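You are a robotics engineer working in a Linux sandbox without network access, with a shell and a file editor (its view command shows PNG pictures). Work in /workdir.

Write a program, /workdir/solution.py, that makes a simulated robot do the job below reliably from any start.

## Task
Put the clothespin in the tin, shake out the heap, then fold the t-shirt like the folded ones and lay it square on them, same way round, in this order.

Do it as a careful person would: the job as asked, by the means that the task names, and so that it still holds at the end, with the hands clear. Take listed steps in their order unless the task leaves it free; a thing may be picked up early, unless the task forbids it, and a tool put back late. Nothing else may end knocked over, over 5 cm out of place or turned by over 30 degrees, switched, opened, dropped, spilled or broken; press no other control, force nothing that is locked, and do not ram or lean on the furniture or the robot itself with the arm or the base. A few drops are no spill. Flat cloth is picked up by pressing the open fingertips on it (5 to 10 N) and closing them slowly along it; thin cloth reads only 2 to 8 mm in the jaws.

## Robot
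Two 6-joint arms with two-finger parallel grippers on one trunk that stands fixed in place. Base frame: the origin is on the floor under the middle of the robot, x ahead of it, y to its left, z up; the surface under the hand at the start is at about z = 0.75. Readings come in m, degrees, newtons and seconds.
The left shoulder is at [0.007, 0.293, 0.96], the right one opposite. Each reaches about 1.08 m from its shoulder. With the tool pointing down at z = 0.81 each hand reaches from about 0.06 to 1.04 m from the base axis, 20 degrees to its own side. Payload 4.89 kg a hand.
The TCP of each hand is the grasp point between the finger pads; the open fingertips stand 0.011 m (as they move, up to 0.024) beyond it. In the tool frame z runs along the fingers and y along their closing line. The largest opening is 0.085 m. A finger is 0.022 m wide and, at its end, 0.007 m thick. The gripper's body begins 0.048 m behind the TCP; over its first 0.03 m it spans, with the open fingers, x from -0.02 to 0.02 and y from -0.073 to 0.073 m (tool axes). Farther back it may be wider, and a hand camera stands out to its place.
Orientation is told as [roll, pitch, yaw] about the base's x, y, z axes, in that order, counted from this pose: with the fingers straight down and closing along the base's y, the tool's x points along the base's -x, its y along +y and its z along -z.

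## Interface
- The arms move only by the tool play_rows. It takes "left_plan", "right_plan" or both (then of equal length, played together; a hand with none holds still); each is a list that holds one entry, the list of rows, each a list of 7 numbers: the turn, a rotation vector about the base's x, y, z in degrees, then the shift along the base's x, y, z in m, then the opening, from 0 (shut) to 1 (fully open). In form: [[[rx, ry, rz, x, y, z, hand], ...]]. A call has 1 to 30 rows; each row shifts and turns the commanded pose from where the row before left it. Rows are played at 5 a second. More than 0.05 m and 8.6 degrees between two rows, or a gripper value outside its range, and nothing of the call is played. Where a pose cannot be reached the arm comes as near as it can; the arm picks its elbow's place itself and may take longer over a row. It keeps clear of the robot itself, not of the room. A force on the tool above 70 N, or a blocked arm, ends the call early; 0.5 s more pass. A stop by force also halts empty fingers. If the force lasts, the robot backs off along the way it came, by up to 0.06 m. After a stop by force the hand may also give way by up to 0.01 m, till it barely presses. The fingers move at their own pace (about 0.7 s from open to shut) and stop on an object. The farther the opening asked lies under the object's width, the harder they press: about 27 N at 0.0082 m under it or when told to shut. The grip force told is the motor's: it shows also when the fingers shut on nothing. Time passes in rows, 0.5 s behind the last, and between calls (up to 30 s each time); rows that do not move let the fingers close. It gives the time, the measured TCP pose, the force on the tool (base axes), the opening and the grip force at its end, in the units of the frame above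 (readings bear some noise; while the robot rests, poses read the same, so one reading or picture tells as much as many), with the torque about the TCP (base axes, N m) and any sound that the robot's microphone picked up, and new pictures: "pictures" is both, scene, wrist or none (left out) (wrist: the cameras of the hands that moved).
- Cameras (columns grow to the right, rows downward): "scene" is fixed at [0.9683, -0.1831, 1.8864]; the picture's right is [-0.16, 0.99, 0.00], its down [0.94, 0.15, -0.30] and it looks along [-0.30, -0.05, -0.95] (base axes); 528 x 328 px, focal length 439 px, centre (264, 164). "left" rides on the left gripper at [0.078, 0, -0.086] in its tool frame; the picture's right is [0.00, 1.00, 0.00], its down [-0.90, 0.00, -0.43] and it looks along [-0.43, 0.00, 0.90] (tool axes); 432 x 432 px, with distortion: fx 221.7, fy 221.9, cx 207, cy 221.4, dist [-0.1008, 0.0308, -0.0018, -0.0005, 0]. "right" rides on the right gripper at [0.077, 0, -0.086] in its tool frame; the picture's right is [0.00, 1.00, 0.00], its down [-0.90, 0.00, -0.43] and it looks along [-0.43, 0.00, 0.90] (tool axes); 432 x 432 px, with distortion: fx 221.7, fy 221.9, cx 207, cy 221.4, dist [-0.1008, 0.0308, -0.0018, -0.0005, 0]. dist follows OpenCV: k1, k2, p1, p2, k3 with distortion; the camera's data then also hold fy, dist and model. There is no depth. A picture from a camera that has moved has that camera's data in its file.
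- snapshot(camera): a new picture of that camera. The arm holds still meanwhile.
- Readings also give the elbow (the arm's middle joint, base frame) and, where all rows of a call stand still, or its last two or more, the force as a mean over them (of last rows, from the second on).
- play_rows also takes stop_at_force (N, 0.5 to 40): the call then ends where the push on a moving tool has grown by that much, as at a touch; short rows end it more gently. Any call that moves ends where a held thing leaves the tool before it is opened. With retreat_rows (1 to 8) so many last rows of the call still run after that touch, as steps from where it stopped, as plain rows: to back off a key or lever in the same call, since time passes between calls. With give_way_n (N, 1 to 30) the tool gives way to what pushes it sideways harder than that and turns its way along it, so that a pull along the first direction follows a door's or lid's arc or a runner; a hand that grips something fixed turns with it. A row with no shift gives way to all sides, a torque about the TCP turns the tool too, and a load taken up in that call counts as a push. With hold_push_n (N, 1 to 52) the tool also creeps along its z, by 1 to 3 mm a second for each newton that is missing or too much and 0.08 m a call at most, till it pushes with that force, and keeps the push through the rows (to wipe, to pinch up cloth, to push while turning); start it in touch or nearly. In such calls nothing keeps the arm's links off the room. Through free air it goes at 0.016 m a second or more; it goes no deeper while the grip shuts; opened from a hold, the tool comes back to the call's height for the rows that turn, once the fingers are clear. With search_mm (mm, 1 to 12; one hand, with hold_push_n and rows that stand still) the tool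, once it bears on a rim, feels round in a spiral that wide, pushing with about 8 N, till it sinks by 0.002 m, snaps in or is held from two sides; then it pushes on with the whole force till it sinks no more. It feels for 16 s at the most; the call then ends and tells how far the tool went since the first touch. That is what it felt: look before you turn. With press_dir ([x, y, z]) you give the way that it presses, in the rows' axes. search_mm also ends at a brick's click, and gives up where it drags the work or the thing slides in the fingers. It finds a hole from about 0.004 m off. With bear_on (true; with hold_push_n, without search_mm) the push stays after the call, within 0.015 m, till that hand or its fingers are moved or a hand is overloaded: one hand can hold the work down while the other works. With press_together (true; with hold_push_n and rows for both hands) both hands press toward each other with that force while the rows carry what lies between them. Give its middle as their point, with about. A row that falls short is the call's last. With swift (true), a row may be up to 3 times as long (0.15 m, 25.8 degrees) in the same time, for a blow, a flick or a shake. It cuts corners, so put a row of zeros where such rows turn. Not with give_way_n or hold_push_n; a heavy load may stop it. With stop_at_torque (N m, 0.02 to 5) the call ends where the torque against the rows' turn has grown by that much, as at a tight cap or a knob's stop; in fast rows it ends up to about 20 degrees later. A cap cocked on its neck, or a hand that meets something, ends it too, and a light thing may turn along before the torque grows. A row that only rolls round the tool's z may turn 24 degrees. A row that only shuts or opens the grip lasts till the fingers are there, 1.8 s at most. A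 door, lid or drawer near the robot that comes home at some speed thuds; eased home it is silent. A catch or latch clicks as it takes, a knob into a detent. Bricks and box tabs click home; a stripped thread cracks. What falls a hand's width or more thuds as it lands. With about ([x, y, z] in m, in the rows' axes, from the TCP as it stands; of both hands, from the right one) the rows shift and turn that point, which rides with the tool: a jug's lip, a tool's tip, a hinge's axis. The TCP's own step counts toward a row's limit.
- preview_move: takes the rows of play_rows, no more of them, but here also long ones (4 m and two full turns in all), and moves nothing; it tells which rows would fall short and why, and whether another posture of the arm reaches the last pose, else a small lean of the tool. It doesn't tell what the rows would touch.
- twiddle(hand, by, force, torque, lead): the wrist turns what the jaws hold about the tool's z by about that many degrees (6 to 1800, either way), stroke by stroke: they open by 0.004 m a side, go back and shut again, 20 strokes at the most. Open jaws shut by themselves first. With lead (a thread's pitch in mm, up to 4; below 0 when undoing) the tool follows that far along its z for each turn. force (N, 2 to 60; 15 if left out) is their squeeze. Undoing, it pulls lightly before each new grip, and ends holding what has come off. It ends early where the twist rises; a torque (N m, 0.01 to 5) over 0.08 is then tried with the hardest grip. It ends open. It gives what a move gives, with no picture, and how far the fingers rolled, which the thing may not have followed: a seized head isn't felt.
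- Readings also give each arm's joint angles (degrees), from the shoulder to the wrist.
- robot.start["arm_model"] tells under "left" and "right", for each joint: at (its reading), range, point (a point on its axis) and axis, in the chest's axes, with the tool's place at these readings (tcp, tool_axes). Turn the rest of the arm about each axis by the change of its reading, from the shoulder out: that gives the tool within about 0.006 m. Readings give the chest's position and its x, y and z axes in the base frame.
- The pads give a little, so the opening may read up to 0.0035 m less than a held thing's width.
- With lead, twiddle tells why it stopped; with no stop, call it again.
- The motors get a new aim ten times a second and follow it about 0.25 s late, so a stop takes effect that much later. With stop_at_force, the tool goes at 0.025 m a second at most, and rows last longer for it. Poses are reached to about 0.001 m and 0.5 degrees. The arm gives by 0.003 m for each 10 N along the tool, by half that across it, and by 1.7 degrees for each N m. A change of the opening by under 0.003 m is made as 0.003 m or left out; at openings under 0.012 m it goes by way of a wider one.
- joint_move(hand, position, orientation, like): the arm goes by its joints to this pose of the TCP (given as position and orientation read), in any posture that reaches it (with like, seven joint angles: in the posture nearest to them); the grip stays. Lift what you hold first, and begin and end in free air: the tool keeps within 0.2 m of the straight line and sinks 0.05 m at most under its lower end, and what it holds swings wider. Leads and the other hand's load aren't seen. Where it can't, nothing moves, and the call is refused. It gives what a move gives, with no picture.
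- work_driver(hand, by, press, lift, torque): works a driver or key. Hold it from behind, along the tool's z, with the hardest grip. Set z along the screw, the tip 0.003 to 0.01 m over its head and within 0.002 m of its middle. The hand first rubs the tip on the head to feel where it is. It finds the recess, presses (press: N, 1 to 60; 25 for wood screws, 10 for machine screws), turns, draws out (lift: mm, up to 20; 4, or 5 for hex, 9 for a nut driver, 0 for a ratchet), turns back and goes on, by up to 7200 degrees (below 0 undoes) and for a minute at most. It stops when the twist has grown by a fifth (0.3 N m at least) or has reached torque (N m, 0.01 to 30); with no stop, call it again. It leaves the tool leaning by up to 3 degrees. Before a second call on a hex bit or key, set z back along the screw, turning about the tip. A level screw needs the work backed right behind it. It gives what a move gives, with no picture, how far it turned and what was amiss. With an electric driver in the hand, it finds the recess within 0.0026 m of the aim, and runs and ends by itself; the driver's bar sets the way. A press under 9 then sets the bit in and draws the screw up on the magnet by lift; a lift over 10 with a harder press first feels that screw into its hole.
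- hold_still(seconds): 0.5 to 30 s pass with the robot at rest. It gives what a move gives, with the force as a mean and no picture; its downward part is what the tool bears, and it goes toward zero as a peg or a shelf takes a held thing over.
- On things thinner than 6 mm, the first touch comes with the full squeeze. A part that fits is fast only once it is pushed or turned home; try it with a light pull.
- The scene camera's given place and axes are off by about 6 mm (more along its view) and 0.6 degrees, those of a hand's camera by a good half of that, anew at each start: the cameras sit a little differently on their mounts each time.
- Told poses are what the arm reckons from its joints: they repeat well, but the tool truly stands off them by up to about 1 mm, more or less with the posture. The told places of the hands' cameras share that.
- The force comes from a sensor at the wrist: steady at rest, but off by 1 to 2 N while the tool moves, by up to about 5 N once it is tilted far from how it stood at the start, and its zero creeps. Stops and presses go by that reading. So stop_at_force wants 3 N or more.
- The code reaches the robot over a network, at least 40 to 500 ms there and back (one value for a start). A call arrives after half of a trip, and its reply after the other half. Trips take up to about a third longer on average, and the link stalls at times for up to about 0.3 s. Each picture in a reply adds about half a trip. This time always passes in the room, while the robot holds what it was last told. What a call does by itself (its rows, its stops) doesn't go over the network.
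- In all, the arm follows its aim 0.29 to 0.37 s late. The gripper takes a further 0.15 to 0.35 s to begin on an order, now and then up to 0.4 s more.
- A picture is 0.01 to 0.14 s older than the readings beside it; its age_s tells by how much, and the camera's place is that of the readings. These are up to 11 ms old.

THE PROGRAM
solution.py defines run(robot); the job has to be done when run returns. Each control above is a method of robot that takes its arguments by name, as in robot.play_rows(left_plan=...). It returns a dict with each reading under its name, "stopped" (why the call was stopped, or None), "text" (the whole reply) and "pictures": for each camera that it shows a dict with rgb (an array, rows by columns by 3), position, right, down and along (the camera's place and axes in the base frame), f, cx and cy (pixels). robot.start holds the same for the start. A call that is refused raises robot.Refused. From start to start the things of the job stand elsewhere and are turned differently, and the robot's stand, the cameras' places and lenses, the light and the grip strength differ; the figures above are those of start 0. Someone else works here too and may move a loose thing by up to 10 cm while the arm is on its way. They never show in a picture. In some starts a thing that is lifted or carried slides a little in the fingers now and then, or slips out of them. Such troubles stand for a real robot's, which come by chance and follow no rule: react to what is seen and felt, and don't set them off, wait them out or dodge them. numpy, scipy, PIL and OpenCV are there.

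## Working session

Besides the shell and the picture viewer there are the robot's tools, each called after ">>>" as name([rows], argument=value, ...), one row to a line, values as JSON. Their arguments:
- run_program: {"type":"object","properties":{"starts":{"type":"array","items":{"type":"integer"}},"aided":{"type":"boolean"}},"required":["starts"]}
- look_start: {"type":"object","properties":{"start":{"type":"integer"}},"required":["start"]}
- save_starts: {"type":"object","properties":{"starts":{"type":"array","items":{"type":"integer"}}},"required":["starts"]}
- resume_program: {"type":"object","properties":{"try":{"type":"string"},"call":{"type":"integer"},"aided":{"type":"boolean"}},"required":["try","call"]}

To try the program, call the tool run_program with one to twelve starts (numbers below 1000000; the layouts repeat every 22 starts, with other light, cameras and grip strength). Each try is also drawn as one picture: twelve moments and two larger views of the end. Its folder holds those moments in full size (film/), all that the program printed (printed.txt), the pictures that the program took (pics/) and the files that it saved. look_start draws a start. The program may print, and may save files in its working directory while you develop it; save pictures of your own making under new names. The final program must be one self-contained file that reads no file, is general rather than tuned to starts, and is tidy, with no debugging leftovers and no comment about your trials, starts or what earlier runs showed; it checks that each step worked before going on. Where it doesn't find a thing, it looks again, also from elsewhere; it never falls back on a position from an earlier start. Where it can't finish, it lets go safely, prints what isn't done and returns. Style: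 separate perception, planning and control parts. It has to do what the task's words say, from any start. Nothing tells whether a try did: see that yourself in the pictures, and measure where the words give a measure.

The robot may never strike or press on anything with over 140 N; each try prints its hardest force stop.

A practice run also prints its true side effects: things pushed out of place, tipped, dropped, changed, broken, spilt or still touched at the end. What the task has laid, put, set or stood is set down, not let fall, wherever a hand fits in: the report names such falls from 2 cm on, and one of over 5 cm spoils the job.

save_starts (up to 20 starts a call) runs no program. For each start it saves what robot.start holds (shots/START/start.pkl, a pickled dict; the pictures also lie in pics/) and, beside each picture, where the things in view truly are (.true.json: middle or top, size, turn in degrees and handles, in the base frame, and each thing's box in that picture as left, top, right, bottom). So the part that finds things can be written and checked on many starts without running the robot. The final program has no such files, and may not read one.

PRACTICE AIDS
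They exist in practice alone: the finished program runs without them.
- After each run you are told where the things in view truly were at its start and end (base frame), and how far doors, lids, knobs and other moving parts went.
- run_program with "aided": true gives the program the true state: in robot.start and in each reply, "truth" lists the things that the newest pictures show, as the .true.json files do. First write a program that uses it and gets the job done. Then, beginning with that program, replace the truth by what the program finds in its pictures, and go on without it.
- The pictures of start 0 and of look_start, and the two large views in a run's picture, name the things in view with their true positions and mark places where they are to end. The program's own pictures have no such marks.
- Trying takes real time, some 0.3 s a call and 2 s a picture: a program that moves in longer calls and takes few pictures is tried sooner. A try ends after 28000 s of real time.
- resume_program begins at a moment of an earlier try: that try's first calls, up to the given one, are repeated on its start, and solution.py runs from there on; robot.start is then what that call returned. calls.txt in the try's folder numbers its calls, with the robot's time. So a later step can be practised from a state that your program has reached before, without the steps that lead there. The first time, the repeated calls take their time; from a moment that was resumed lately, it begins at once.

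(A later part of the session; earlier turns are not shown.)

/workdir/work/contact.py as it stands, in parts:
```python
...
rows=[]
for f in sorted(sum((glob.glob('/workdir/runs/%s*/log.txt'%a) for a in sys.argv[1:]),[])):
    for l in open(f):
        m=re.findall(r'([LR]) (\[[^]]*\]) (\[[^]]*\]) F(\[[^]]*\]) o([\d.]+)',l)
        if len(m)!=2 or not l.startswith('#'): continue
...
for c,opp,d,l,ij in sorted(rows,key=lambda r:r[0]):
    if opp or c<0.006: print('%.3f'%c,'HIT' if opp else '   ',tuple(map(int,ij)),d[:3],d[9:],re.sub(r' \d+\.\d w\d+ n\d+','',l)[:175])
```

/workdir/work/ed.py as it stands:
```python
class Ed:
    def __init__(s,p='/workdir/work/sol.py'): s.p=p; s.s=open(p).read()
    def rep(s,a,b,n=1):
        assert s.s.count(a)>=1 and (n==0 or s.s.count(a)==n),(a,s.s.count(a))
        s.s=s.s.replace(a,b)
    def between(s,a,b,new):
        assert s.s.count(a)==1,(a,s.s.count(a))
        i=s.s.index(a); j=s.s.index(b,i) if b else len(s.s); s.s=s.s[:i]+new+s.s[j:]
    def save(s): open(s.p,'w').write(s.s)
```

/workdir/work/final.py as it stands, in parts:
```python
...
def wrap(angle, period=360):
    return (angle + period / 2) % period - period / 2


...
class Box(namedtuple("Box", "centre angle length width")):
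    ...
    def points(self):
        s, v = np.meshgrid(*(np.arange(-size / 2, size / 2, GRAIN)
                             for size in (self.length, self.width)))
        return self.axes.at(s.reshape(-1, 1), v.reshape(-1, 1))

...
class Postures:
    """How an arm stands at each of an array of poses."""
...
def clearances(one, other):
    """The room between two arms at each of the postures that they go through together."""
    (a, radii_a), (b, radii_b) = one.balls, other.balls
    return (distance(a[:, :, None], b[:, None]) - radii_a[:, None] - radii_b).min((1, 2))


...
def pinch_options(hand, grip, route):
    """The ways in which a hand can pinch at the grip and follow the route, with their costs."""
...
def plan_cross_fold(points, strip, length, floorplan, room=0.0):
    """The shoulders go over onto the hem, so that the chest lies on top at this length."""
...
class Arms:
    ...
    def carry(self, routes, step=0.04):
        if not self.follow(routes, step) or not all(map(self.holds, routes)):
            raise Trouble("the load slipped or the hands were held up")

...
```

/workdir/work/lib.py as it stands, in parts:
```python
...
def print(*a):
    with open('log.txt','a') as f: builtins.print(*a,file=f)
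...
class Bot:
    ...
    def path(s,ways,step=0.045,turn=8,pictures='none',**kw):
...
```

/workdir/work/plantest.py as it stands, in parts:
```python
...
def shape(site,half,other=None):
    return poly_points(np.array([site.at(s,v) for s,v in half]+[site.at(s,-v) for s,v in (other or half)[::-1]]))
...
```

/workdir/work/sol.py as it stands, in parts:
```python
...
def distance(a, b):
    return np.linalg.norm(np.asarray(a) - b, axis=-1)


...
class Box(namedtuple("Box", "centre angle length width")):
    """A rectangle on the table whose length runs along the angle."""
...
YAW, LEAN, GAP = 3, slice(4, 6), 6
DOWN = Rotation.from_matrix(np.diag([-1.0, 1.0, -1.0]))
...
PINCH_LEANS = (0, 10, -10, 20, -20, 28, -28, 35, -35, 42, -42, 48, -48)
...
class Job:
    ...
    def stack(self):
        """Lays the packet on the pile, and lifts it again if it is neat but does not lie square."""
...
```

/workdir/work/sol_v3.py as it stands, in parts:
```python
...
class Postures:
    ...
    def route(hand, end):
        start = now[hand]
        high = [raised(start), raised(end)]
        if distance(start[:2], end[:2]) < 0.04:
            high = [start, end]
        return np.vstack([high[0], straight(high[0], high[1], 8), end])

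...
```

View /workdir/runs/068_start350/film/09_217s.png

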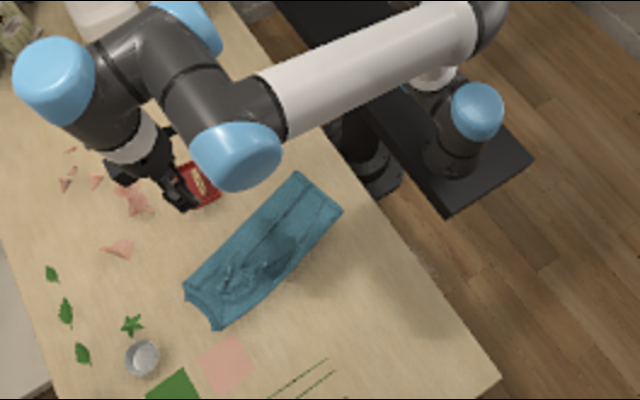

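```bash
cd /workdir; cp work/sol.py work/sol_v11.py; cp work/sol.py work/old.py; python3 - <<'E'
import sys; sys.path.insert(0,'work')
from ed import Ed
e=Ed()
e.rep('''                      (knuckle - aside, knuckle, 0.05, 3), (knuckle, wrist, 0.05, 3),
                      (wrist, tcp - 0.07 * z, 0.045, 5), (camera, camera, 0.03, 1),
                      (tcp - 0.04 * (z + y), tcp - 0.04 * (z - y), 0.025, 2)]''',
'''                      (knuckle - aside, knuckle, 0.05, 3), (knuckle - 0.025 * link, wrist, 0.05, 3),
                      (wrist, tcp - 0.07 * z, 0.045, 5), (camera, camera, 0.04, 1),
                      (tcp - 0.05 * (z + y), tcp - 0.05 * (z - y), 0.03, 2)]''')
e.save()
E
python3 work/contact.py 05 06 | head -50
```

```text
-0.011     (34, 34) 054 297 #109 lay<move_cloth<fold_across L [0.586, -0.099, 0.793] [22, 21, -122] F[0.3, 0.0, 0.3] o0.0028 R [0.605, -0.218, 0.791] [22, -21, -40] F[1.4, 1.0, -1.1] o0.0028
-0.011     (26, 24) 054 297 #98 draw<lay<move_cloth L [0.668, -0.16, 0.885] [29, -7, -158] F[-0.5, 0.7, -0.4] o0.0297 R [0.914, -0.074, 0.886] [-23, -11, 12] F[0.1, 0.6, 0.5] o0.0325
-0.010     (34, 34) 054 297 #110 draw<lay<move_cloth L [0.556, -0.103, 0.892] [22, 21, -121] F[-0.1, -0.5, -1.0] o0.0308 R [0.576, -0.223, 0.892] [22, -21, -40] F[0.7, 0.5, -2.2] o0.0308
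-0.009     (26, 24) 067 311 #70 draw<lay<transfer L [0.208, -0.151, 0.933] [-4, -1, -75] F[0.2, 0.6, 0.2] o0.0376 R [0.251, -0.274, 0.927] [39, 1, 125] F[0.1, -1.2, -1.0] o0.0384
-0.008     (34, 34) 062 306 #76 lay<move_cloth<fold_across L [0.311, 0.326, 0.796] [-6, 0, -114] F[-0.2, -0.6, 1.8] o0.0036 R [0.355, 0.22, 0.792] [22, -21, -27] F[-1.8, 0.6, 1.9] o0.0021
-0.008     (31, 33) 063 328 #144 draw<lay<move_cloth L [0.293, 0.326, 0.894] [-9, 2, -99] F[-0.8, 1.9, 0.9] o0.0313 R [0.331, 0.218, 0.892] [-16, 26, 168] F[1.0, -1.1, -1.0] o0.0307
-0.008     (32, 30) 063 309 #157 lay<move_cloth<fold_across L [0.481, -0.436, 0.795] [-3, 9, 99] F[0.1, -0.5, 1.3] o0.0024 R [0.526, -0.548, 0.793] [-30, 0, 114] F[0.2, 0.3, 1.9] o0.0053
-0.008     (31, 34) 062 306 #77 draw<lay<move_cloth L [0.286, 0.314, 0.894] [-11, 0, -113] F[0.2, -0.7, 1.0] o0.0315 R [0.327, 0.21, 0.893] [22, -21, -27] F[-1.2, -0.3, 1.1] o0.0309
-0.005 HIT (31, 34) 068 350 #143 draw<lay<move_cloth L [0.313, 0.332, 0.898] [2, 9, -75] F[-9.6, 4.0, 9.5] o0.0307 R [0.325, 0.218, 0.886] [21, -21, -33] F[9.0, -5.3, -10.1] o0.0295
-0.005     (6, 32) 053 267 #60 draw<pinch<open_out L [0.398, 0.417, 0.819] [0, 0, -58] F[0.1, -0.4, 0.5] o0.0524 R [0.252, 0.248, 0.85] [0, 10, -52] F[-0.2, -0.1, -0.6] o0.0521
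-0.005     (32, 30) 063 308 #118 lay<move_cloth<fold_across L [0.505, -0.214, 0.793] [-27, -14, 73] F[-0.5, 0.4, 0.5] o0.0028 R [0.542, -0.333, 0.793] [-29, 7, 112] F[-1.1, -0.3, 1.7] o0.0037
-0.005     (32, 30) 063 308 #119 draw<lay<move_cloth L [0.476, -0.218, 0.892] [-27, -14, 73] F[-0.8, 0.3, 0.2] o0.0308 R [0.512, -0.338, 0.892] [-29, 7, 112] F[-1.8, -0.5, 0.9] o0.0308
-0.005     (31, 33) 063 328 #143 lay<move_cloth<fold_across L [0.32, 0.338, 0.795] [-6, 1, -99] F[0.5, -0.6, 0.4] o0.0012 R [0.358, 0.23, 0.791] [-16, 26, 168] F[0.1, 1.1, 0.6] o0.0031
-0.005     (6, 32) 053 267 #57 travel<pinch<open_out L [0.398, 0.416, 0.852] [0, 0, -58] F[-0.3, -0.2, 0.4] o0.0524 R [0.252, 0.248, 0.854] [0, 10, -52] F[0.0, -0.1, -0.6] o0.0521
-0.004     (6, 32) 053 267 #67 travel<pinch<open_out L [0.399, 0.415, 0.853] [0, 0, -58] F[0.3, -0.2, 0.4] o0.0521 R [0.252, 0.248, 0.854] [0, 10, -52] F[0.5, -0.1, -1.0] o0.0524
-0.004     (6, 32) 053 267 #87 travel<pinch<open_out L [0.399, 0.415, 0.852] [0, 0, -59] F[-0.1, -0.3, -0.1] o0.0521 R [0.252, 0.247, 0.855] [0, 10, -52] F[0.0, -0.1, -0.7] o0.0524
-0.004 HIT (31, 34) 068 350 #142 lay<move_cloth<fold_across L [0.324, 0.338, 0.794] [0, 10, -74] F[-3.4, 5.4, -1.7] o0.0020 R [0.355, 0.226, 0.792] [23, -20, -34] F[3.9, -6.8, 1.5] o0.0020
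-0.004     (32, 30) 053 265 #183 draw<pinch<transfer L [0.541, -0.125, 0.779] [0, 10, 91] F[-0.6, 0.6, 7.2] o0.0512 R [0.545, -0.263, 0.778] [0, 0, 91] F[0.6, 0.4, 8.1] o0.0509
-0.003     (6, 32) 053 267 #90 draw<pinch<open_out L [0.399, 0.415, 0.82] [0, 0, -59] F[-0.3, -0.3, 0.3] o0.0524 R [0.253, 0.247, 0.848] [0, 10, -52] F[-0.3, -0.1, -0.7] o0.0524
-0.003     (32, 30) 053 265 #184 draw<pinch<transfer L [0.566, -0.124, 0.784] [0, 10, 92] F[-3.2, -0.3, 6.7] o0.0061 R [0.569, -0.263, 0.782] [0, 0, 91] F[-2.1, 0.8, 8.6] o0.0045
-0.003     (32, 30) 068 340 #147 travel<pinch<transfer L [0.593, -0.077, 0.856] [0, 10, 92] F[0.1, -0.2, 0.4] o0.0508 R [0.597, -0.216, 0.854] [0, 0, 92] F[0.1, 0.0, 0.0] o0.0528
-0.003     (6, 32) 053 267 #77 travel<pinch<open_out L [0.399, 0.415, 0.853] [0, 0, -58] F[0.1, -0.3, 0.3] o0.0521 R [0.252, 0.248, 0.854] [-1, 10, -52] F[-0.2, 0.2, -0.1] o0.0524
-0.003     (26, 25) 068 330 #119 draw<lay<move_cloth L [0.47, -0.268, 0.892] [29, 7, -87] F[-0.3, -1.0, -1.1] o0.0313 R [0.507, -0.385, 0.892] [-26, 15, 132] F[1.3, 1.4, -3.2] o0.0307
-0.003     (6, 32) 053 267 #70 draw<pinch<open_out L [0.399, 0.416, 0.82] [0, 0, -59] F[-0.8, 0.1, 0.5] o0.0521 R [0.253, 0.248, 0.84] [0, 10, -52] F[-0.3, -0.3, -0.4] o0.0524
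-0.003     (6, 32) 053 267 #80 draw<pinch<open_out L [0.4, 0.415, 0.819] [0, 0, -58] F[0.1, 0.1, 0.2] o0.0521 R [0.252, 0.248, 0.845] [-1, 10, -52] F[0.4, -0.1, -0.7] o0.0524
-0.003     (32, 30) 053 265 #186 lay<transfer<stack L [0.532, -0.389, 0.834] [-24, 10, 96] F[-0.6, -0.7, 0.7] o0.0056 R [0.55, -0.528, 0.834] [-25, 0, 97] F[0.7, -1.2, 0.6] o0.0035
-0.002     (32, 30) 068 340 #153 lay<transfer<stack L [0.571, -0.326, 0.833] [-25, 10, 94] F[-0.3, 0.0, 1.7] o0.0056 R [0.583, -0.465, 0.833] [-25, 0, 96] F[-0.5, 0.6, 1.4] o0.0040
-0.002     (6, 32) 054 267 #76 travel<pinch<open_out L [0.4, 0.415, 0.853] [0, 0, -58] F[0.3, -0.8, 0.4] o0.0524 R [0.25, 0.249, 0.855] [0, 10, -57] F[1.2, 0.1, -0.5] o0.0524
-0.002     (32, 30) 053 265 #180 travel<pinch<transfer L [0.54, -0.125, 0.856] [0, 10, 91] F[-0.7, 0.0, -0.2] o0.0509 R [0.544, -0.265, 0.854] [0, 0, 91] F[0.2, 0.0, 0.6] o0.0499
-0.002     (32, 30) 068 340 #151 draw<pinch<transfer L [0.618, -0.074, 0.784] [0, 10, 92] F[-1.6, -0.1, 7.8] o0.0060 R [0.623, -0.214, 0.782] [0, 0, 92] F[-2.3, -0.1, 7.0] o0.0043
-0.002     (32, 30) 053 265 #187 draw<lay<transfer L [0.503, -0.393, 0.932] [-24, 10, 95] F[-0.6, -0.5, -0.1] o0.0376 R [0.52, -0.531, 0.932] [-25, 0, 98] F[0.4, -1.3, -0.3] o0.0384
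-0.002     (32, 30) 068 340 #150 pinch<transfer<stack L [0.593, -0.075, 0.779] [-1, 10, 92] F[0.9, -0.4, 8.3] o0.0516 R [0.599, -0.215, 0.778] [-1, 0, 92] F[0.6, -0.5, 8.5] o0.0508
-0.002     (32, 30) 063 309 #190 draw<pinch<transfer L [0.557, -0.128, 0.783] [0, 10, 91] F[-2.1, -0.2, 6.4] o0.0056 R [0.563, -0.268, 0.782] [0, 0, 92] F[0.6, 0.1, 6.4] o0.0077
-0.002     (26, 24) 054 297 #97 lay<move_cloth<fold_side L [0.673, -0.19, 0.788] [29, -8, -158] F[-0.1, 0.1, 0.8] o0.0036 R [0.919, -0.102, 0.788] [-25, -8, 11] F[0.0, 0.9, 1.7] o0.0045
-0.002     (31, 32) 054 273 #123 lay<move_cloth<fold_across L [0.349, 0.247, 0.794] [24, 4, -62] F[1.5, -0.7, -0.8] o0.0020 R [0.417, 0.142, 0.792] [22, -21, -23] F[-1.5, 0.2, 2.6] o0.0024
-0.002     (9, 24) 053 273 #94 travel<pinch<move_cloth L [0.697, 0.533, 0.854] [0, -10, 16] F[1.0, -0.5, -0.5] o0.0452 R [0.4, 0.415, 0.853] [0, 0, 15] F[-0.6, 0.6, 0.2] o0.0428
-0.001     (32, 30) 063 309 #158 draw<lay<move_cloth L [0.453, -0.447, 0.895] [-3, 11, 99] F[-0.2, -0.4, 0.7] o0.0311 R [0.5, -0.562, 0.892] [-30, 0, 114] F[-0.8, -0.2, 1.0] o0.0311
-0.001     (6, 32) 053 267 #97 travel<pinch<open_out L [0.402, 0.413, 0.852] [0, 0, -66] F[-0.2, -0.2, -0.2] o0.0528 R [0.254, 0.247, 0.854] [0, 10, -52] F[-0.2, 0.0, -0.4] o0.0524
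-0.001     (32, 30) 063 309 #186 travel<pinch<transfer L [0.532, -0.128, 0.857] [0, 10, 92] F[0.0, 0.0, 0.3] o0.0504 R [0.535, -0.269, 0.855] [0, 0, 92] F[0.6, -0.2, 0.3] o0.0500
-0.001     (32, 30) 063 309 #189 pinch<transfer<stack L [0.533, -0.128, 0.779] [0, 10, 91] F[0.7, 0.4, 7.4] o0.0511 R [0.537, -0.269, 0.778] [-1, 0, 92] F[0.5, 0.1, 9.5] o0.0508
-0.000     (31, 32) 054 273 #124 draw<lay<move_cloth L [0.319, 0.234, 0.892] [30, 0, -64] F[0.5, -1.2, -1.0] o0.0308 R [0.39, 0.129, 0.891] [23, -21, -23] F[-1.3, -0.6, 2.1] o0.0312
-0.000     (32, 30) 063 309 #192 lay<transfer<stack L [0.527, -0.388, 0.832] [-24, 10, 94] F[0.7, -1.3, 2.9] o0.0053 R [0.544, -0.528, 0.832] [-25, 0, 97] F[0.3, 0.5, 2.0] o0.0073
-0.000     (32, 30) 068 340 #154 draw<lay<transfer L [0.54, -0.328, 0.931] [-25, 10, 94] F[-1.3, 0.0, 0.6] o0.0384 R [0.555, -0.469, 0.932] [-25, 0, 96] F[-0.4, 0.5, 1.1] o0.0379
-0.000     (32, 30) 063 309 #193 draw<lay<transfer L [0.498, -0.391, 0.93] [-24, 10, 94] F[0.3, -1.0, 2.3] o0.0381 R [0.513, -0.531, 0.932] [-25, 0, 97] F[-0.1, -0.2, 1.0] o0.0385
0.000     (32, 30) 068 342 #169 lay<transfer<stack L [0.444, -0.366, 0.882] [-7, 24, 77] F[0.2, 0.5, 0.6] o0.0069 R [0.458, -0.494, 0.884] [-9, 10, 98] F[-0.2, 0.1, -0.3] o0.0071
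0.001     (26, 25) 068 330 #118 lay<move_cloth<fold_across L [0.499, -0.259, 0.79] [29, 7, -87] F[-0.1, -0.4, 0.4] o0.0032 R [0.537, -0.377, 0.791] [-26, 15, 132] F[1.5, 2.0, -2.2] o0.0017
0.001     (33, 32) 054 264 #109 lay<move_cloth<fold_across L [0.528, -0.239, 0.795] [0, 0, -87] F[0.2, -0.5, 0.3] o0.0021 R [0.554, -0.347, 0.793] [27, -15, -46] F[0.8, -0.7, 0.2] o0.0024
0.001     (24, 26) 063 313 #49 draw<pinch<open_out L [0.533, 0.443, 0.778] [0, 0, -87] F[2.6, 0.8, 4.4] o0.0024 R [0.39, 0.335, 0.781] [0, 10, -55] F[-1.4, -0.7, 4.8] o0.0008
0.002     (32, 29) 068 342 #168 draw<pinch<transfer L [0.436, -0.113, 0.783] [0, 28, 74] F[-2.8, 0.5, 5.2] o0.0071 R [0.441, -0.24, 0.782] [0, 10, 94] F[-2.9, -0.3, 7.6] o0.0076
0.002     (24, 7) 053 277 #148 draw<lay<transfer L [0.449, -0.441, 0.93] [23, -19, -82] F[-2.0, 0.5, 1.6] o0.0375 R [0.475, -0.571, 0.932] [-24, 9, 100] F[1.1, -0.7, -0.8] o0.0381
```

```bash
cd /workdir; python3 - <<'E'
import cv2,glob,numpy as np
ims=[]
for f in ['runs/068_start350/film/10_245s.png','runs/068_start350/film/08_183s.png','runs/068_start350/film/01_18s.png','runs/068_start350/film/00_0s.png']:
    ims.append(cv2.imread(f))
im=np.vstack([np.hstack(ims[:2]),np.hstack(ims[2:])])
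im=np.clip(255*(im/255.)**0.6,0,255).astype(np.uint8)
cv2.imwrite('work/o.png',im)
E
```

```text
(no output)
```

View /workdir/work/o.png

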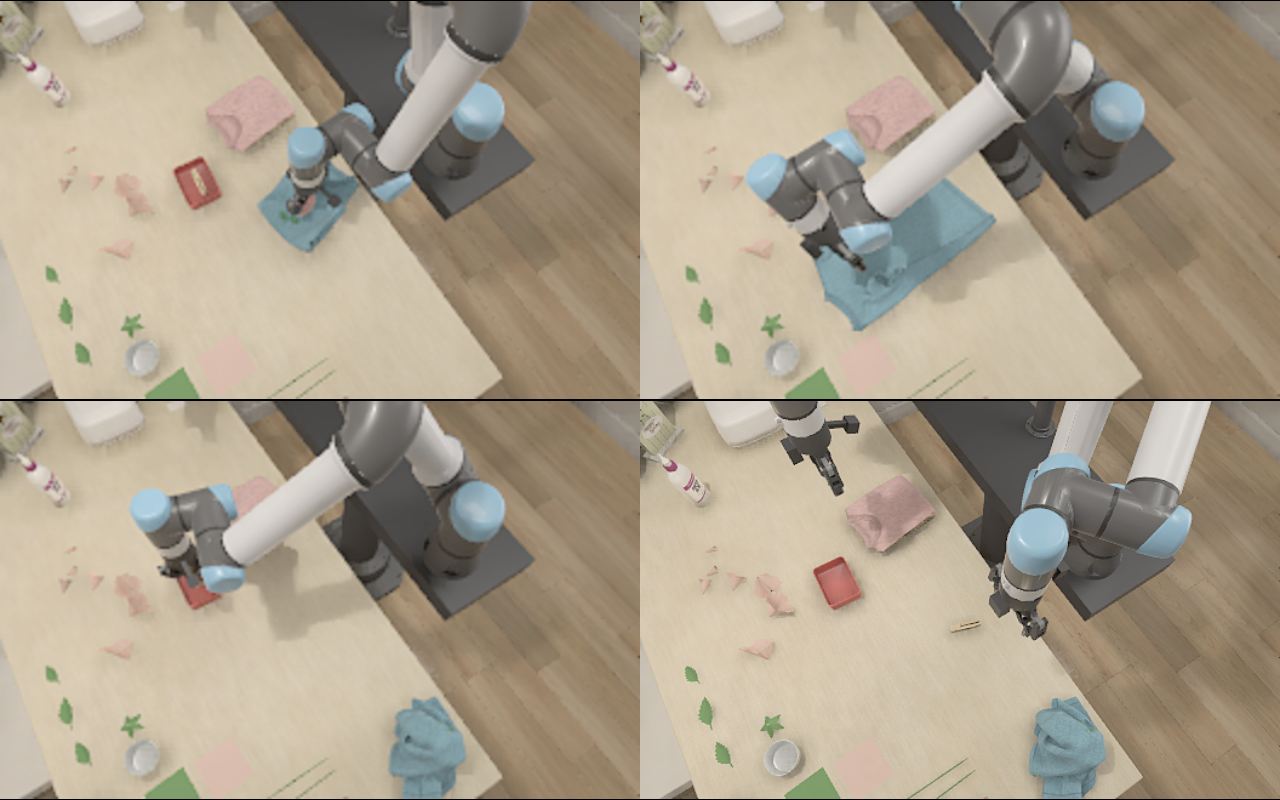

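```bash
cd /workdir; cat > work/contact2.py <<'E'
import sys,glob,re,numpy as np; sys.path.insert(0,'/workdir/work')
from sol import *
from scipy.spatial import cKDTree
class A(Arms):
    def __init__(s): pass
def box(x,y,z,st=0.005): return np.stack(np.meshgrid(*[np.linspace(a,b,int((b-a)/st)+2) for a,b in (x,y,z)]),-1).reshape(-1,3)
def cloud(gap):
    w=0.064+0.009*gap/0.085
    link=box((-0.02,0.02),(-w,w),(-0.085,-0.05)); fing=box((-0.02,0.02),(-gap/2-0.035,gap/2+0.035),(-0.05,-0.02))
    body=box((-0.04,0.04),(-0.043,0.043),(-0.2,-0.07)); body=body[(body[:,0]/0.0385)**2+(body[:,1]/0.043)**2<=1.02]
    cam=box((0.062,0.098),(-0.018,0.018),(-0.115,-0.08))
    P=[link,fing,body,cam]; return np.vstack(P),np.concatenate([[n]*len(p) for n,p in zip(('link','fing','body','cam'),P)])
rows=[]
for f in sorted(sum((glob.glob('/workdir/runs/%s*/log.txt'%a) for a in sys.argv[1:]),[])):
    for l in open(f):
        m=re.findall(r'([LR]) (\[[^]]*\]) (\[[^]]*\]) F(\[[^]]*\]) o([\d.]+)',l)
        if len(m)!=2 or not l.startswith('#'): continue
        if distance(np.array(eval(m[0][1])),eval(m[1][1]))>0.16: continue
        C=[];F=[]
        for (h,p,o,Fo,g) in m:
            c,n=cloud(float(g)); R=Rotation.from_euler('xyz',eval(o),degrees=True)*DOWN; C.append((R.apply(c)+eval(p),n,c)); F.append(np.array(eval(Fo)))
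        d,i=cKDTree(C[1][0]).query(C[0][0],distance_upper_bound=0.04); k=d.argmin()
        if d[k]<0.02:
            fl,fr=F; opp=min(np.linalg.norm(fl),np.linalg.norm(fr))>4 and np.linalg.norm(fl+fr)<0.5*np.linalg.norm(fl-fr)
            rows.append((d[k],'HIT' if opp else '   ',C[0][1][k],C[1][1][i[k]],f.split('/')[-2],re.sub(r' \d+\.\d w\d+ n\d+','',l)[:185].strip()))
for r in sorted(rows)[:25]: print('%.3f'%r[0],*r[1:])
E
python3 work/contact2.py 05 06
```

```text
0.002     link link 054_start297 #109 lay<move_cloth<fold_across L [0.586, -0.099, 0.793] [22, 21, -122] F[0.3, 0.0, 0.3] o0.0028 R [0.605, -0.218, 0.791] [22, -21, -40] F[1.4, 1.0, -1.1] o0.0028
0.002     link link 054_start297 #110 draw<lay<move_cloth L [0.556, -0.103, 0.892] [22, 21, -121] F[-0.1, -0.5, -1.0] o0.0308 R [0.576, -0.223, 0.892] [22, -21, -40] F[0.7, 0.5, -2.2] o0.0308
0.005     body link 062_start306 #77 draw<lay<move_cloth L [0.286, 0.314, 0.894] [-11, 0, -113] F[0.2, -0.7, 1.0] o0.0315 R [0.327, 0.21, 0.893] [22, -21, -27] F[-1.2, -0.3, 1.1] o0.0309
0.007 HIT body link 068_start350 #142 lay<move_cloth<fold_across L [0.324, 0.338, 0.794] [0, 10, -74] F[-3.4, 5.4, -1.7] o0.0020 R [0.355, 0.226, 0.792] [23, -20, -34] F[3.9, -6.8, 1.5] o0.0020
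0.008 HIT body link 068_start350 #143 draw<lay<move_cloth L [0.313, 0.332, 0.898] [2, 9, -75] F[-9.6, 4.0, 9.5] o0.0307 R [0.325, 0.218, 0.886] [21, -21, -33] F[9.0, -5.3, -10.1] o0.0295
0.009     cam body 063_start309 #157 lay<move_cloth<fold_across L [0.481, -0.436, 0.795] [-3, 9, 99] F[0.1, -0.5, 1.3] o0.0024 R [0.526, -0.548, 0.793] [-30, 0, 114] F[0.2, 0.3, 1.9] o0.0053
0.012     body link 062_start306 #76 lay<move_cloth<fold_across L [0.311, 0.326, 0.796] [-6, 0, -114] F[-0.2, -0.6, 1.8] o0.0036 R [0.355, 0.22, 0.792] [22, -21, -27] F[-1.8, 0.6, 1.9] o0.0021
0.013     body link 063_start328 #144 draw<lay<move_cloth L [0.293, 0.326, 0.894] [-9, 2, -99] F[-0.8, 1.9, 0.9] o0.0313 R [0.331, 0.218, 0.892] [-16, 26, 168] F[1.0, -1.1, -1.0] o0.0307
0.015     link cam 054_start273 #123 lay<move_cloth<fold_across L [0.349, 0.247, 0.794] [24, 4, -62] F[1.5, -0.7, -0.8] o0.0020 R [0.417, 0.142, 0.792] [22, -21, -23] F[-1.5, 0.2, 2.6] o0.0024
0.016     cam body 063_start309 #158 draw<lay<move_cloth L [0.453, -0.447, 0.895] [-3, 11, 99] F[-0.2, -0.4, 0.7] o0.0311 R [0.5, -0.562, 0.892] [-30, 0, 114] F[-0.8, -0.2, 1.0] o0.0311
0.017     link cam 054_start264 #109 lay<move_cloth<fold_across L [0.528, -0.239, 0.795] [0, 0, -87] F[0.2, -0.5, 0.3] o0.0021 R [0.554, -0.347, 0.793] [27, -15, -46] F[0.8, -0.7, 0.2] o0.0024
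0.017     link cam 054_start264 #110 draw<lay<move_cloth L [0.5, -0.249, 0.895] [0, 0, -87] F[0.2, -0.5, -1.0] o0.0311 R [0.527, -0.356, 0.892] [27, -14, -45] F[0.5, -0.5, 0.3] o0.0311
0.017     cam body 068_start342 #169 lay<transfer<stack L [0.444, -0.366, 0.882] [-7, 24, 77] F[0.2, 0.5, 0.6] o0.0069 R [0.458, -0.494, 0.884] [-9, 10, 98] F[-0.2, 0.1, -0.3] o0.0071
0.018     body link 063_start328 #143 lay<move_cloth<fold_across L [0.32, 0.338, 0.795] [-6, 1, -99] F[0.5, -0.6, 0.4] o0.0012 R [0.358, 0.23, 0.791] [-16, 26, 168] F[0.1, 1.1, 0.6] o0.0031
0.018     cam body 068_start342 #168 draw<pinch<transfer L [0.436, -0.113, 0.783] [0, 28, 74] F[-2.8, 0.5, 5.2] o0.0071 R [0.441, -0.24, 0.782] [0, 10, 94] F[-2.9, -0.3, 7.6] o0.0076
0.018     cam body 063_start308 #119 draw<lay<move_cloth L [0.476, -0.218, 0.892] [-27, -14, 73] F[-0.8, 0.3, 0.2] o0.0308 R [0.512, -0.338, 0.892] [-29, 7, 112] F[-1.8, -0.5, 0.9] o0.0308
0.018     cam body 063_start308 #118 lay<move_cloth<fold_across L [0.505, -0.214, 0.793] [-27, -14, 73] F[-0.5, 0.4, 0.5] o0.0028 R [0.542, -0.333, 0.793] [-29, 7, 112] F[-1.1, -0.3, 1.7] o0.0037
```

```bash
cd /workdir; python3 - <<'E'
import cv2,glob,numpy as np
a=cv2.imread('runs/068_start350/film/00_0s.png'); print(a.shape)
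ims=[a[0:130,100:260],a[130:260,310:470]]
for r in ('068_start330','068_start337','068_start342','068_start344'):
    b=cv2.imread('runs/%s/film/00_0s.png'%r); ims.append(b)
f=lambda im,s: cv2.resize(np.clip(255*(im/255.)**0.5,0,255).astype(np.uint8),s,interpolation=cv2.INTER_CUBIC)
im=np.vstack([np.hstack([f(i,(640,520)) for i in ims[:2]]),np.hstack([f(i,(640,400)) for i in ims[2:4]])])
cv2.imwrite('work/o.png',im)
E
```

```text
(400, 640, 3)
```

View /workdir/work/o.png

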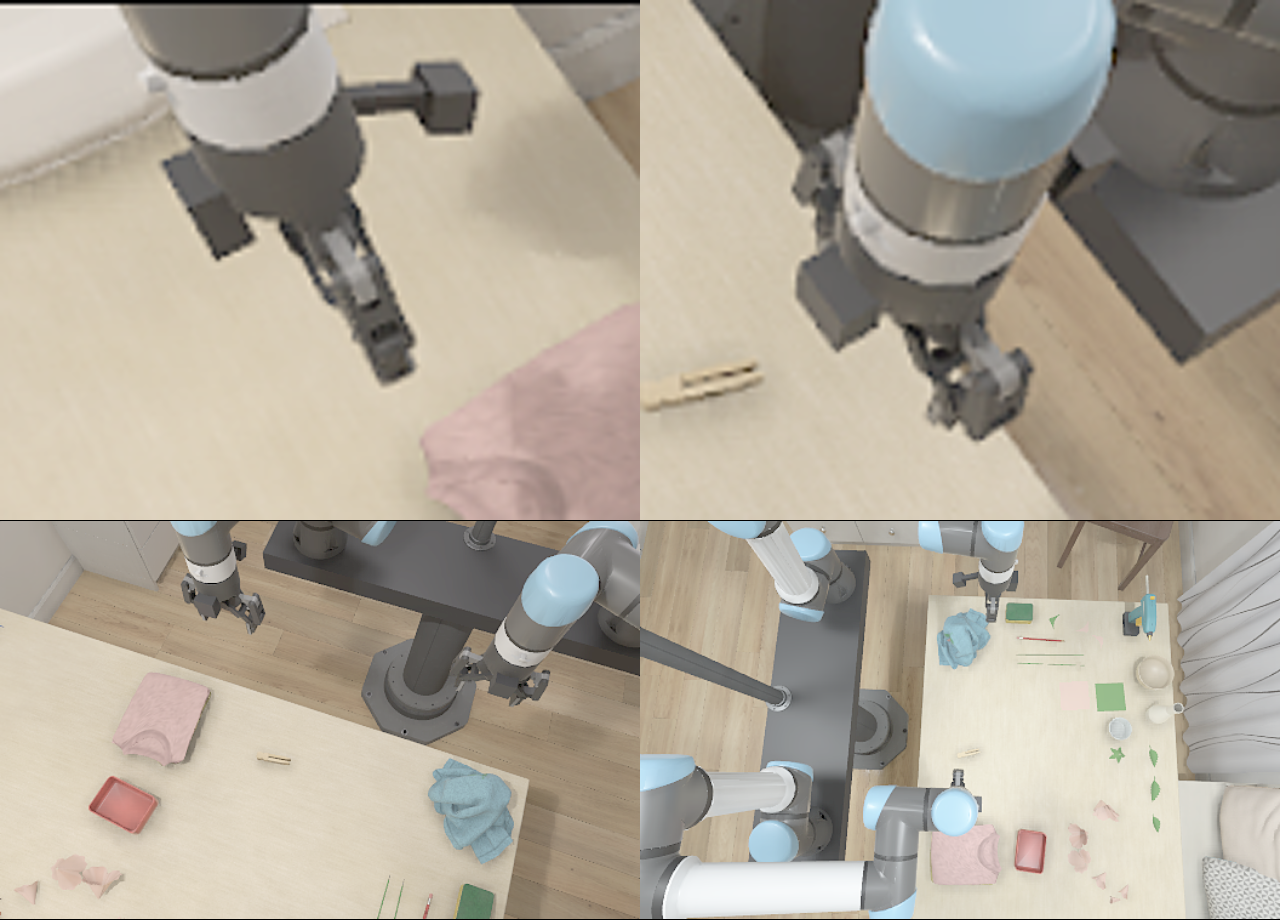

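```bash
cd /workdir; python3 - <<'E'
s=open('work/contact2.py').read()
s=s.replace("P=[link,fing,body,cam]","back=box((-0.06,-0.036),(-0.02,0.02),(-0.125,-0.07))\n    P=[link,fing,body,cam,back]").replace("'cam'),P","'cam','back'),P").replace("st=0.005","st=0.004")
open('work/contact2.py','w').write(s)
E
python3 work/contact2.py 05 06 | cut -c1-215
```

```text
0.000     cam back 063_start309 #193 draw<lay<transfer L [0.498, -0.391, 0.93] [-24, 10, 94] F[0.3, -1.0, 2.3] o0.0381 R [0.513, -0.531, 0.932] [-25, 0, 97] F[-0.1, -0.2, 1.0] o0.0385
0.000     cam back 053_start265 #180 travel<pinch<transfer L [0.54, -0.125, 0.856] [0, 10, 91] F[-0.7, 0.0, -0.2] o0.0509 R [0.544, -0.265, 0.854] [0, 0, 91] F[0.2, 0.0, 0.6] o0.0499
0.000 HIT back link 068_start350 #142 lay<move_cloth<fold_across L [0.324, 0.338, 0.794] [0, 10, -74] F[-3.4, 5.4, -1.7] o0.0020 R [0.355, 0.226, 0.792] [23, -20, -34] F[3.9, -6.8, 1.5] o0.0020
0.000     back back 053_start270 #109 lay<move_cloth<fold_across L [0.386, -0.166, 0.793] [30, 0, -85] F[-0.3, -0.4, -0.7] o0.0016 R [0.407, -0.287, 0.795] [-16, 2, 95] F[0.4, -0.1, 0.3] o0.0024
0.000     cam back 063_start309 #186 travel<pinch<transfer L [0.532, -0.128, 0.857] [0, 10, 92] F[0.0, 0.0, 0.3] o0.0504 R [0.535, -0.269, 0.855] [0, 0, 92] F[0.6, -0.2, 0.3] o0.0500
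0.000     back back 068_start342 #135 lay<move_cloth<fold_across L [0.351, -0.161, 0.795] [0, 0, -79] F[0.9, -0.3, 0.2] o0.0023 R [0.375, -0.283, 0.796] [-9, 3, 100] F[0.0, -0.2, -0.1] o0.0016
0.000 HIT back link 068_start350 #143 draw<lay<move_cloth L [0.313, 0.332, 0.898] [2, 9, -75] F[-9.6, 4.0, 9.5] o0.0307 R [0.325, 0.218, 0.886] [21, -21, -33] F[9.0, -5.3, -10.1] o0.0295
0.000     back back 053_start267 #164 lay<move_cloth<fold_across L [0.227, -0.003, 0.795] [-5, 3, -80] F[0.4, 0.2, 0.1] o0.0015 R [0.254, -0.125, 0.794] [-23, 3, 99] F[-0.7, -0.7, -0.1] o0.0034
0.000     back link 063_start328 #144 draw<lay<move_cloth L [0.293, 0.326, 0.894] [-9, 2, -99] F[-0.8, 1.9, 0.9] o0.0313 R [0.331, 0.218, 0.892] [-16, 26, 168] F[1.0, -1.1, -1.0] o0.0307
0.000     back link 062_start306 #77 draw<lay<move_cloth L [0.286, 0.314, 0.894] [-11, 0, -113] F[0.2, -0.7, 1.0] o0.0315 R [0.327, 0.21, 0.893] [22, -21, -27] F[-1.2, -0.3, 1.1] o0.0309
0.000     back link 063_start328 #143 lay<move_cloth<fold_across L [0.32, 0.338, 0.795] [-6, 1, -99] F[0.5, -0.6, 0.4] o0.0012 R [0.358, 0.23, 0.791] [-16, 26, 168] F[0.1, 1.1, 0.6] o0.0031
0.000     cam back 053_start278 #143 lay<transfer<stack L [0.387, -0.302, 0.883] [-8, 25, 78] F[1.6, -2.2, 0.8] o0.0044 R [0.405, -0.431, 0.885] [-9, 10, 99] F[0.9, 1.0, 0.3] o0.0054
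0.001     cam back 068_start342 #169 lay<transfer<stack L [0.444, -0.366, 0.882] [-7, 24, 77] F[0.2, 0.5, 0.6] o0.0069 R [0.458, -0.494, 0.884] [-9, 10, 98] F[-0.2, 0.1, -0.3] o0.0071
0.001     back back 068_start333 #154 draw<lay<move_cloth L [0.198, 0.009, 0.894] [-16, 2, -87] F[-0.3, -1.3, -1.2] o0.0313 R [0.21, -0.113, 0.895] [3, -1, 93] F[-0.6, -0.3, -0.8] o0.0308
0.001     cam back 063_start309 #157 lay<move_cloth<fold_across L [0.481, -0.436, 0.795] [-3, 9, 99] F[0.1, -0.5, 1.3] o0.0024 R [0.526, -0.548, 0.793] [-30, 0, 114] F[0.2, 0.3, 1.9] o0.0053
0.001     back back 054_start307 #104 travel<pinch<move_cloth L [0.835, -0.065, 0.852] [2, -1, -88] F[0.0, 0.6, -0.2] o0.0440 R [0.83, -0.184, 0.852] [0, 0, 92] F[-0.3, -0.4, -0.2] o0.0445
0.001     back back 068_start333 #153 lay<move_cloth<fold_across L [0.212, 0.009, 0.795] [-22, 2, -87] F[0.1, -2.6, -0.8] o0.0021 R [0.225, -0.11, 0.796] [9, -2, 93] F[-0.2, -0.5, 0.1] o0.0037
0.001     cam back 063_start309 #189 pinch<transfer<stack L [0.533, -0.128, 0.779] [0, 10, 91] F[0.7, 0.4, 7.4] o0.0511 R [0.537, -0.269, 0.778] [-1, 0, 92] F[0.5, 0.1, 9.5] o0.0508
0.001     back back 054_start307 #109 lay<move_cloth<fold_across L [0.786, -0.066, 0.843] [4, 0, -88] F[0.2, 0.0, -0.3] o0.0025 R [0.782, -0.186, 0.843] [-5, 0, 92] F[0.3, -0.1, -0.9] o0.0000 STOP stopped in row 3 (
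0.001     back link 054_start264 #110 draw<lay<move_cloth L [0.5, -0.249, 0.895] [0, 0, -87] F[0.2, -0.5, -1.0] o0.0311 R [0.527, -0.356, 0.892] [27, -14, -45] F[0.5, -0.5, 0.3] o0.0311
0.001     back back 053_start270 #110 draw<lay<move_cloth L [0.357, -0.167, 0.893] [30, 0, -85] F[-0.2, -0.7, -1.3] o0.0307 R [0.376, -0.29, 0.894] [-20, 2, 95] F[0.1, -0.8, -0.4] o0.0316
0.001     back back 054_start307 #107 pinch<move_cloth<fold_across L [0.836, -0.065, 0.776] [0, 0, -88] F[0.5, 0.9, 3.4] o0.0440 R [0.83, -0.185, 0.776] [0, 0, 92] F[0.2, -1.4, 3.5] o0.0445
0.001     cam back 068_start340 #147 travel<pinch<transfer L [0.593, -0.077, 0.856] [0, 10, 92] F[0.1, -0.2, 0.4] o0.0508 R [0.597, -0.216, 0.854] [0, 0, 92] F[0.1, 0.0, 0.0] o0.0528
0.001     cam back 053_start265 #184 draw<pinch<transfer L [0.566, -0.124, 0.784] [0, 10, 92] F[-3.2, -0.3, 6.7] o0.0061 R [0.569, -0.263, 0.782] [0, 0, 91] F[-2.1, 0.8, 8.6] o0.0045
0.001     back back 053_start278 #110 draw<lay<move_cloth L [0.264, -0.086, 0.891] [30, 0, -85] F[0.5, 0.3, 1.0] o0.0309 R [0.29, -0.205, 0.893] [-21, 4, 94] F[0.0, 1.1, -0.2] o0.0309
```

```bash
cd /workdir; python3 - <<'E'
import sys; sys.path.insert(0,'work')
from ed import Ed
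e=Ed()
e.rep('''(camera, camera, 0.04, 1),
                      (tcp - 0.05 * (z + y), tcp - 0.05 * (z - y), 0.03, 2)]''','''(camera, camera, 0.03, 1),
                      (tcp - 0.05 * (z + y), tcp - 0.05 * (z - y), 0.033, 2)]''')
e.save()
E
cat > work/crossplan.py <<'E'
import sys,glob,re; sys.path.insert(0,'/workdir/work')
import numpy as np, sol, old, importlib
class Free:
    def room(s,p): return np.ones(np.shape(p)[:-1])
def desc(m,P):
    if not P: return 'NONE'.ljust(64)
    c=m.clearances(*(m.Postures(h,P[h].carry) for h in m.SIDE)).min()
    return ' '.join('%s y%4.0f l%2.0f e%2.0f'%(h[0],m.wrap(P[h].shut[3]-P[h].grip.heading),np.linalg.norm(P[h].shut[4:6]),np.linalg.norm(P[h].carry[-1][4:6])) for h in m.SIDE)+' c%.3f'%c
seen={}
for f in sorted(sum((glob.glob('/workdir/runs/%s*/log.txt'%a) for a in sys.argv[1:]),[])):
    m=re.search(r'\* strip Box\(centre=array\((\[.*?\])\), angle=np.float64\((.*?)\), length=np.float64\((.*?)\), width=np.float64\((.*?)\)',open(f).read())
    if m: seen[f.split('/')[-2]]=[eval(x) for x in m.groups()]
for k,(c,a,l,w) in sorted(seen.items(),key=lambda kv:int(kv[0][9:])%22):
    out=[]
    for m in (old,sol):
        b=m.Box(np.array(c),a,l,w); out.append(desc(m,next(m.plan_cross_fold(b.points(),b,0.241,Free()),None)))
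    print('L%2d'%(int(k[9:])%22),k[9:],c,'%4.0f'%a,out[0],'|',out[1] if out[0][:-7]!=out[1][:-7] else 'same '+out[1][-7:])
E
python3 work/crossplan.py 053 054 06
```

```text
L 0 264 [0.785, -0.217]   19 l y -75 l35 e30 r y-120 l35 e30 c0.002 | same  c0.002
L 0 264 [0.779, -0.217]   18 l y -75 l35 e 0 r y-120 l28 e30 c0.018 | same  c0.006
L 0 308 [0.778, -0.231]    9 l y -60 l42 e30 r y  60 l10 e30 c0.018 | same  c0.008
L 0 330 [0.778, -0.247]   16 l y -75 l42 e30 r y-120 l20 e30 c0.002 | same  c0.002
L 1 265 [0.738, -0.349]   31 l y -90 l28 e 8 r y -90 l 0 e30 c0.008 | same  c0.008
L 1 309 [0.736, -0.388]   24 l y -75 l42 e 8 r y -90 l 0 e30 c0.017 | same  c0.017
L 2 266 [0.75, -0.095]    4 l y -75 l28 e30 r y  75 l20 e30 c0.030 | same  c0.030
L 2 310 [0.741, -0.123]    6 l y -75 l28 e30 r y  75 l10 e30 c0.030 | same  c0.030
L 3 267 [0.474, -0.023]   10 l y -90 l 0 e17 r y  90 l 0 e 4 c0.023 | same  c0.023
L 3 267 [0.468, -0.036]   10 l y -90 l 0 e21 r y  90 l 0 e 4 c0.017 | same  c0.017
L 3 311 [0.468, -0.034]   16 l y -90 l 0 e19 r y  90 l 0 e 6 c0.026 | same  c0.026
L 3 311 [0.468, -0.034]   16 l y -90 l 0 e19 r y  90 l 0 e 6 c0.026 | same  c0.026
L 3 333 [0.462, -0.037]    3 l y -90 l 0 e21 r y  90 l 0 e15 c0.030 | same  c0.030
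L 3 355 [0.459, -0.01]   20 l y -90 l 0 e25 r y  90 l 0 e 6 c0.013 | same  c0.013
L 4 290 [0.489, 0.146]  172 l y  90 l10 e30 r y -90 l10 e26 c0.024 | same  c0.024
L 4 334 [0.498, 0.121]  171 l y  90 l 0 e30 r y -90 l 0 e28 c0.033 | same  c0.033
L 4 356 [0.5, 0.148]  169 l y  90 l10 e30 r y -90 l10 e28 c0.033 | same  c0.033
L 5 313 [0.593, 0.023]    6 l y -90 l 0 e30 r y  90 l 0 e30 c0.024 | same  c0.024
L 6 270 [0.646, -0.207]    5 l y -75 l10 e30 r y  90 l 0 e12 c0.009 | same  c0.009
L 7 337 [0.643, -0.134]    4 l y -90 l 0 e30 r y  90 l 0 e22 c0.028 | same  c0.028
L 9 273 [0.607, 0.306]   26 l y -90 l 0 e24 r y-150 l42 e30 c0.006 | l y -90 l 0 e24 r y  30 l42 e 0 c0.011
L 9 339 [0.607, 0.317]   28 l y -90 l 0 e23 r y-150 l42 e30 c0.019 | same  c0.012
L10 340 [0.782, -0.162]   10 l y -75 l35 e30 r y-120 l20 e30 c0.010 | same  c0.010
L11 297 [0.843, -0.116]    9 l y -45 l42 e30 r y-135 l42 e30 c0.013 | l y -45 l42 e30 r y  45 l42 e 0 c0.002
L11 341 [0.842, -0.126]    8 l y -45 l42 e30 r y-135 l35 e30 c0.022 | l y -45 l42 e30 r y-135 l35 e 0 c0.009
L12 342 [0.606, -0.178]   10 l y -90 l 0 e 0 r y  90 l 0 e 6 c0.011 | same  c0.011
L13 277 [0.704, -0.154]    3 l y -75 l20 e30 r y  90 l 0 e30 c0.033 | same  c0.033
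L14 278 [0.553, -0.121]    5 l y -90 l 0 e30 r y  90 l 0 e14 c0.015 | same  c0.016
L14 344 [0.542, -0.124]   10 l y -90 l 0 e30 r y  90 l 0 e 9 c0.016 | same  c0.016
L17 325 [0.702, -0.072]   21 l y -90 l 0 e30 r y  75 l20 e30 c0.028 | same  c0.030
L18 326 [0.735, -0.018]  359 l y -75 l20 e30 r y  75 l10 e30 c0.030 | same  c0.030
L20 306 [0.577, 0.361]   20 l y -90 l 0 e13 r y-135 l42 e30 c0.024 | same  c0.009
L20 306 [0.574, 0.371]   22 l y -90 l 0 e13 r y-135 l48 e30 c0.020 | same  c0.002
L20 328 [0.57, 0.381]   21 NONE                                                             | same        
L20 350 [0.595, 0.364]   16 l y -90 l 0 e10 r y-135 l48 e30 c0.015 | same  c0.002
L21 307 [0.631, -0.13]  362 l y -90 l 0 e30 r y  90 l 0 e23 c0.014 | same  c0.014
L21 329 [0.629, -0.138]  353 l y -75 l10 e30 r y  90 l 0 e30 c0.021 | same  c0.021
```

```bash
cd /workdir; python3 - <<'E'
import sys; sys.path.insert(0,'work')
from ed import Ed
e=Ed()
e.between('def pinch_options(hand, grip, route):','        outward = grip.heading + turn','''def pinch_options(hand, grip, route):
    """The ways in which a hand can pinch at the grip and follow the route, with their costs.

    To make room, a hand may do without the route's lean, or keep its own lean for longer.
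    """
    def variants(lean):
        yield 0, 1, route.fade
        if abs(lean) > 20 and route.fade:
            yield 0.5, 1, route.fade / 2
        if route.poses[:, LEAN].any():
            yield 2, 0, route.fade

    choices = sorted(((turn ** 2 + lean ** 2) / 25 ** 2 + extra, turn, lean, flip, slant, fade)
                     for turn in grip.turns for lean in PINCH_LEANS for flip in (90, -90)
                     for extra, slant, fade in variants(lean))
    gap = grip.depth + 0.016
    for cost, turn, lean, flip, slant, fade in choices:
''')
e.rep("shares = np.maximum(1 - route.fade * np.arange","shares = np.maximum(1 - fade * np.arange")
e.rep("def plan_cross_fold(points, strip, length, floorplan, room=0.0):","def plan_cross_fold(points, strip, length, floorplan, room=0.005):")
e.save()
E
python3 work/crossplan.py 053 054 06 | grep -v "same  c0.0[1-3]"
```

```text
L 0 264 [0.785, -0.217]   19 l y -75 l35 e30 r y-120 l35 e30 c0.002 | l y -75 l35 e30 r y  60 l35 e30 c0.009
L 0 264 [0.779, -0.217]   18 l y -75 l35 e 0 r y-120 l28 e30 c0.018 | l y -75 l35 e30 r y-120 l28 e39 c0.009
L 0 308 [0.778, -0.231]    9 l y -60 l42 e30 r y  60 l10 e30 c0.018 | same  c0.008
L 0 330 [0.778, -0.247]   16 l y -75 l42 e30 r y-120 l20 e30 c0.002 | l y -75 l42 e30 r y  60 l20 e30 c0.010
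L 1 265 [0.738, -0.349]   31 l y -90 l28 e 8 r y -90 l 0 e30 c0.008 | same  c0.008
L 6 270 [0.646, -0.207]    5 l y -75 l10 e30 r y  90 l 0 e12 c0.009 | same  c0.009
L 9 273 [0.607, 0.306]   26 l y -90 l 0 e24 r y-150 l42 e30 c0.006 | l y -90 l 0 e24 r y-150 l42 e49 c0.011
L11 297 [0.843, -0.116]    9 l y -45 l42 e30 r y-135 l42 e30 c0.013 | l y -45 l42 e30 r y-135 l42 e47 c0.012
L11 341 [0.842, -0.126]    8 l y -45 l42 e30 r y-135 l35 e30 c0.022 | l y -45 l42 e30 r y-135 l35 e44 c0.019
L12 342 [0.606, -0.178]   10 l y -90 l 0 e 0 r y  90 l 0 e 6 c0.011 | l y -90 l28 e33 r y  90 l 0 e 6 c0.055
L20 306 [0.577, 0.361]   20 l y -90 l 0 e13 r y-135 l42 e30 c0.024 | same  c0.009
L20 306 [0.574, 0.371]   22 l y -90 l 0 e13 r y-135 l48 e30 c0.020 | l y -90 l 0 e13 r y-135 l48 e50 c0.031
L20 328 [0.57, 0.381]   21 NONE                                                             | same        
L20 350 [0.595, 0.364]   16 l y -90 l 0 e10 r y-135 l48 e30 c0.015 | l y -90 l 0 e10 r y-135 l48 e50 c0.032
```

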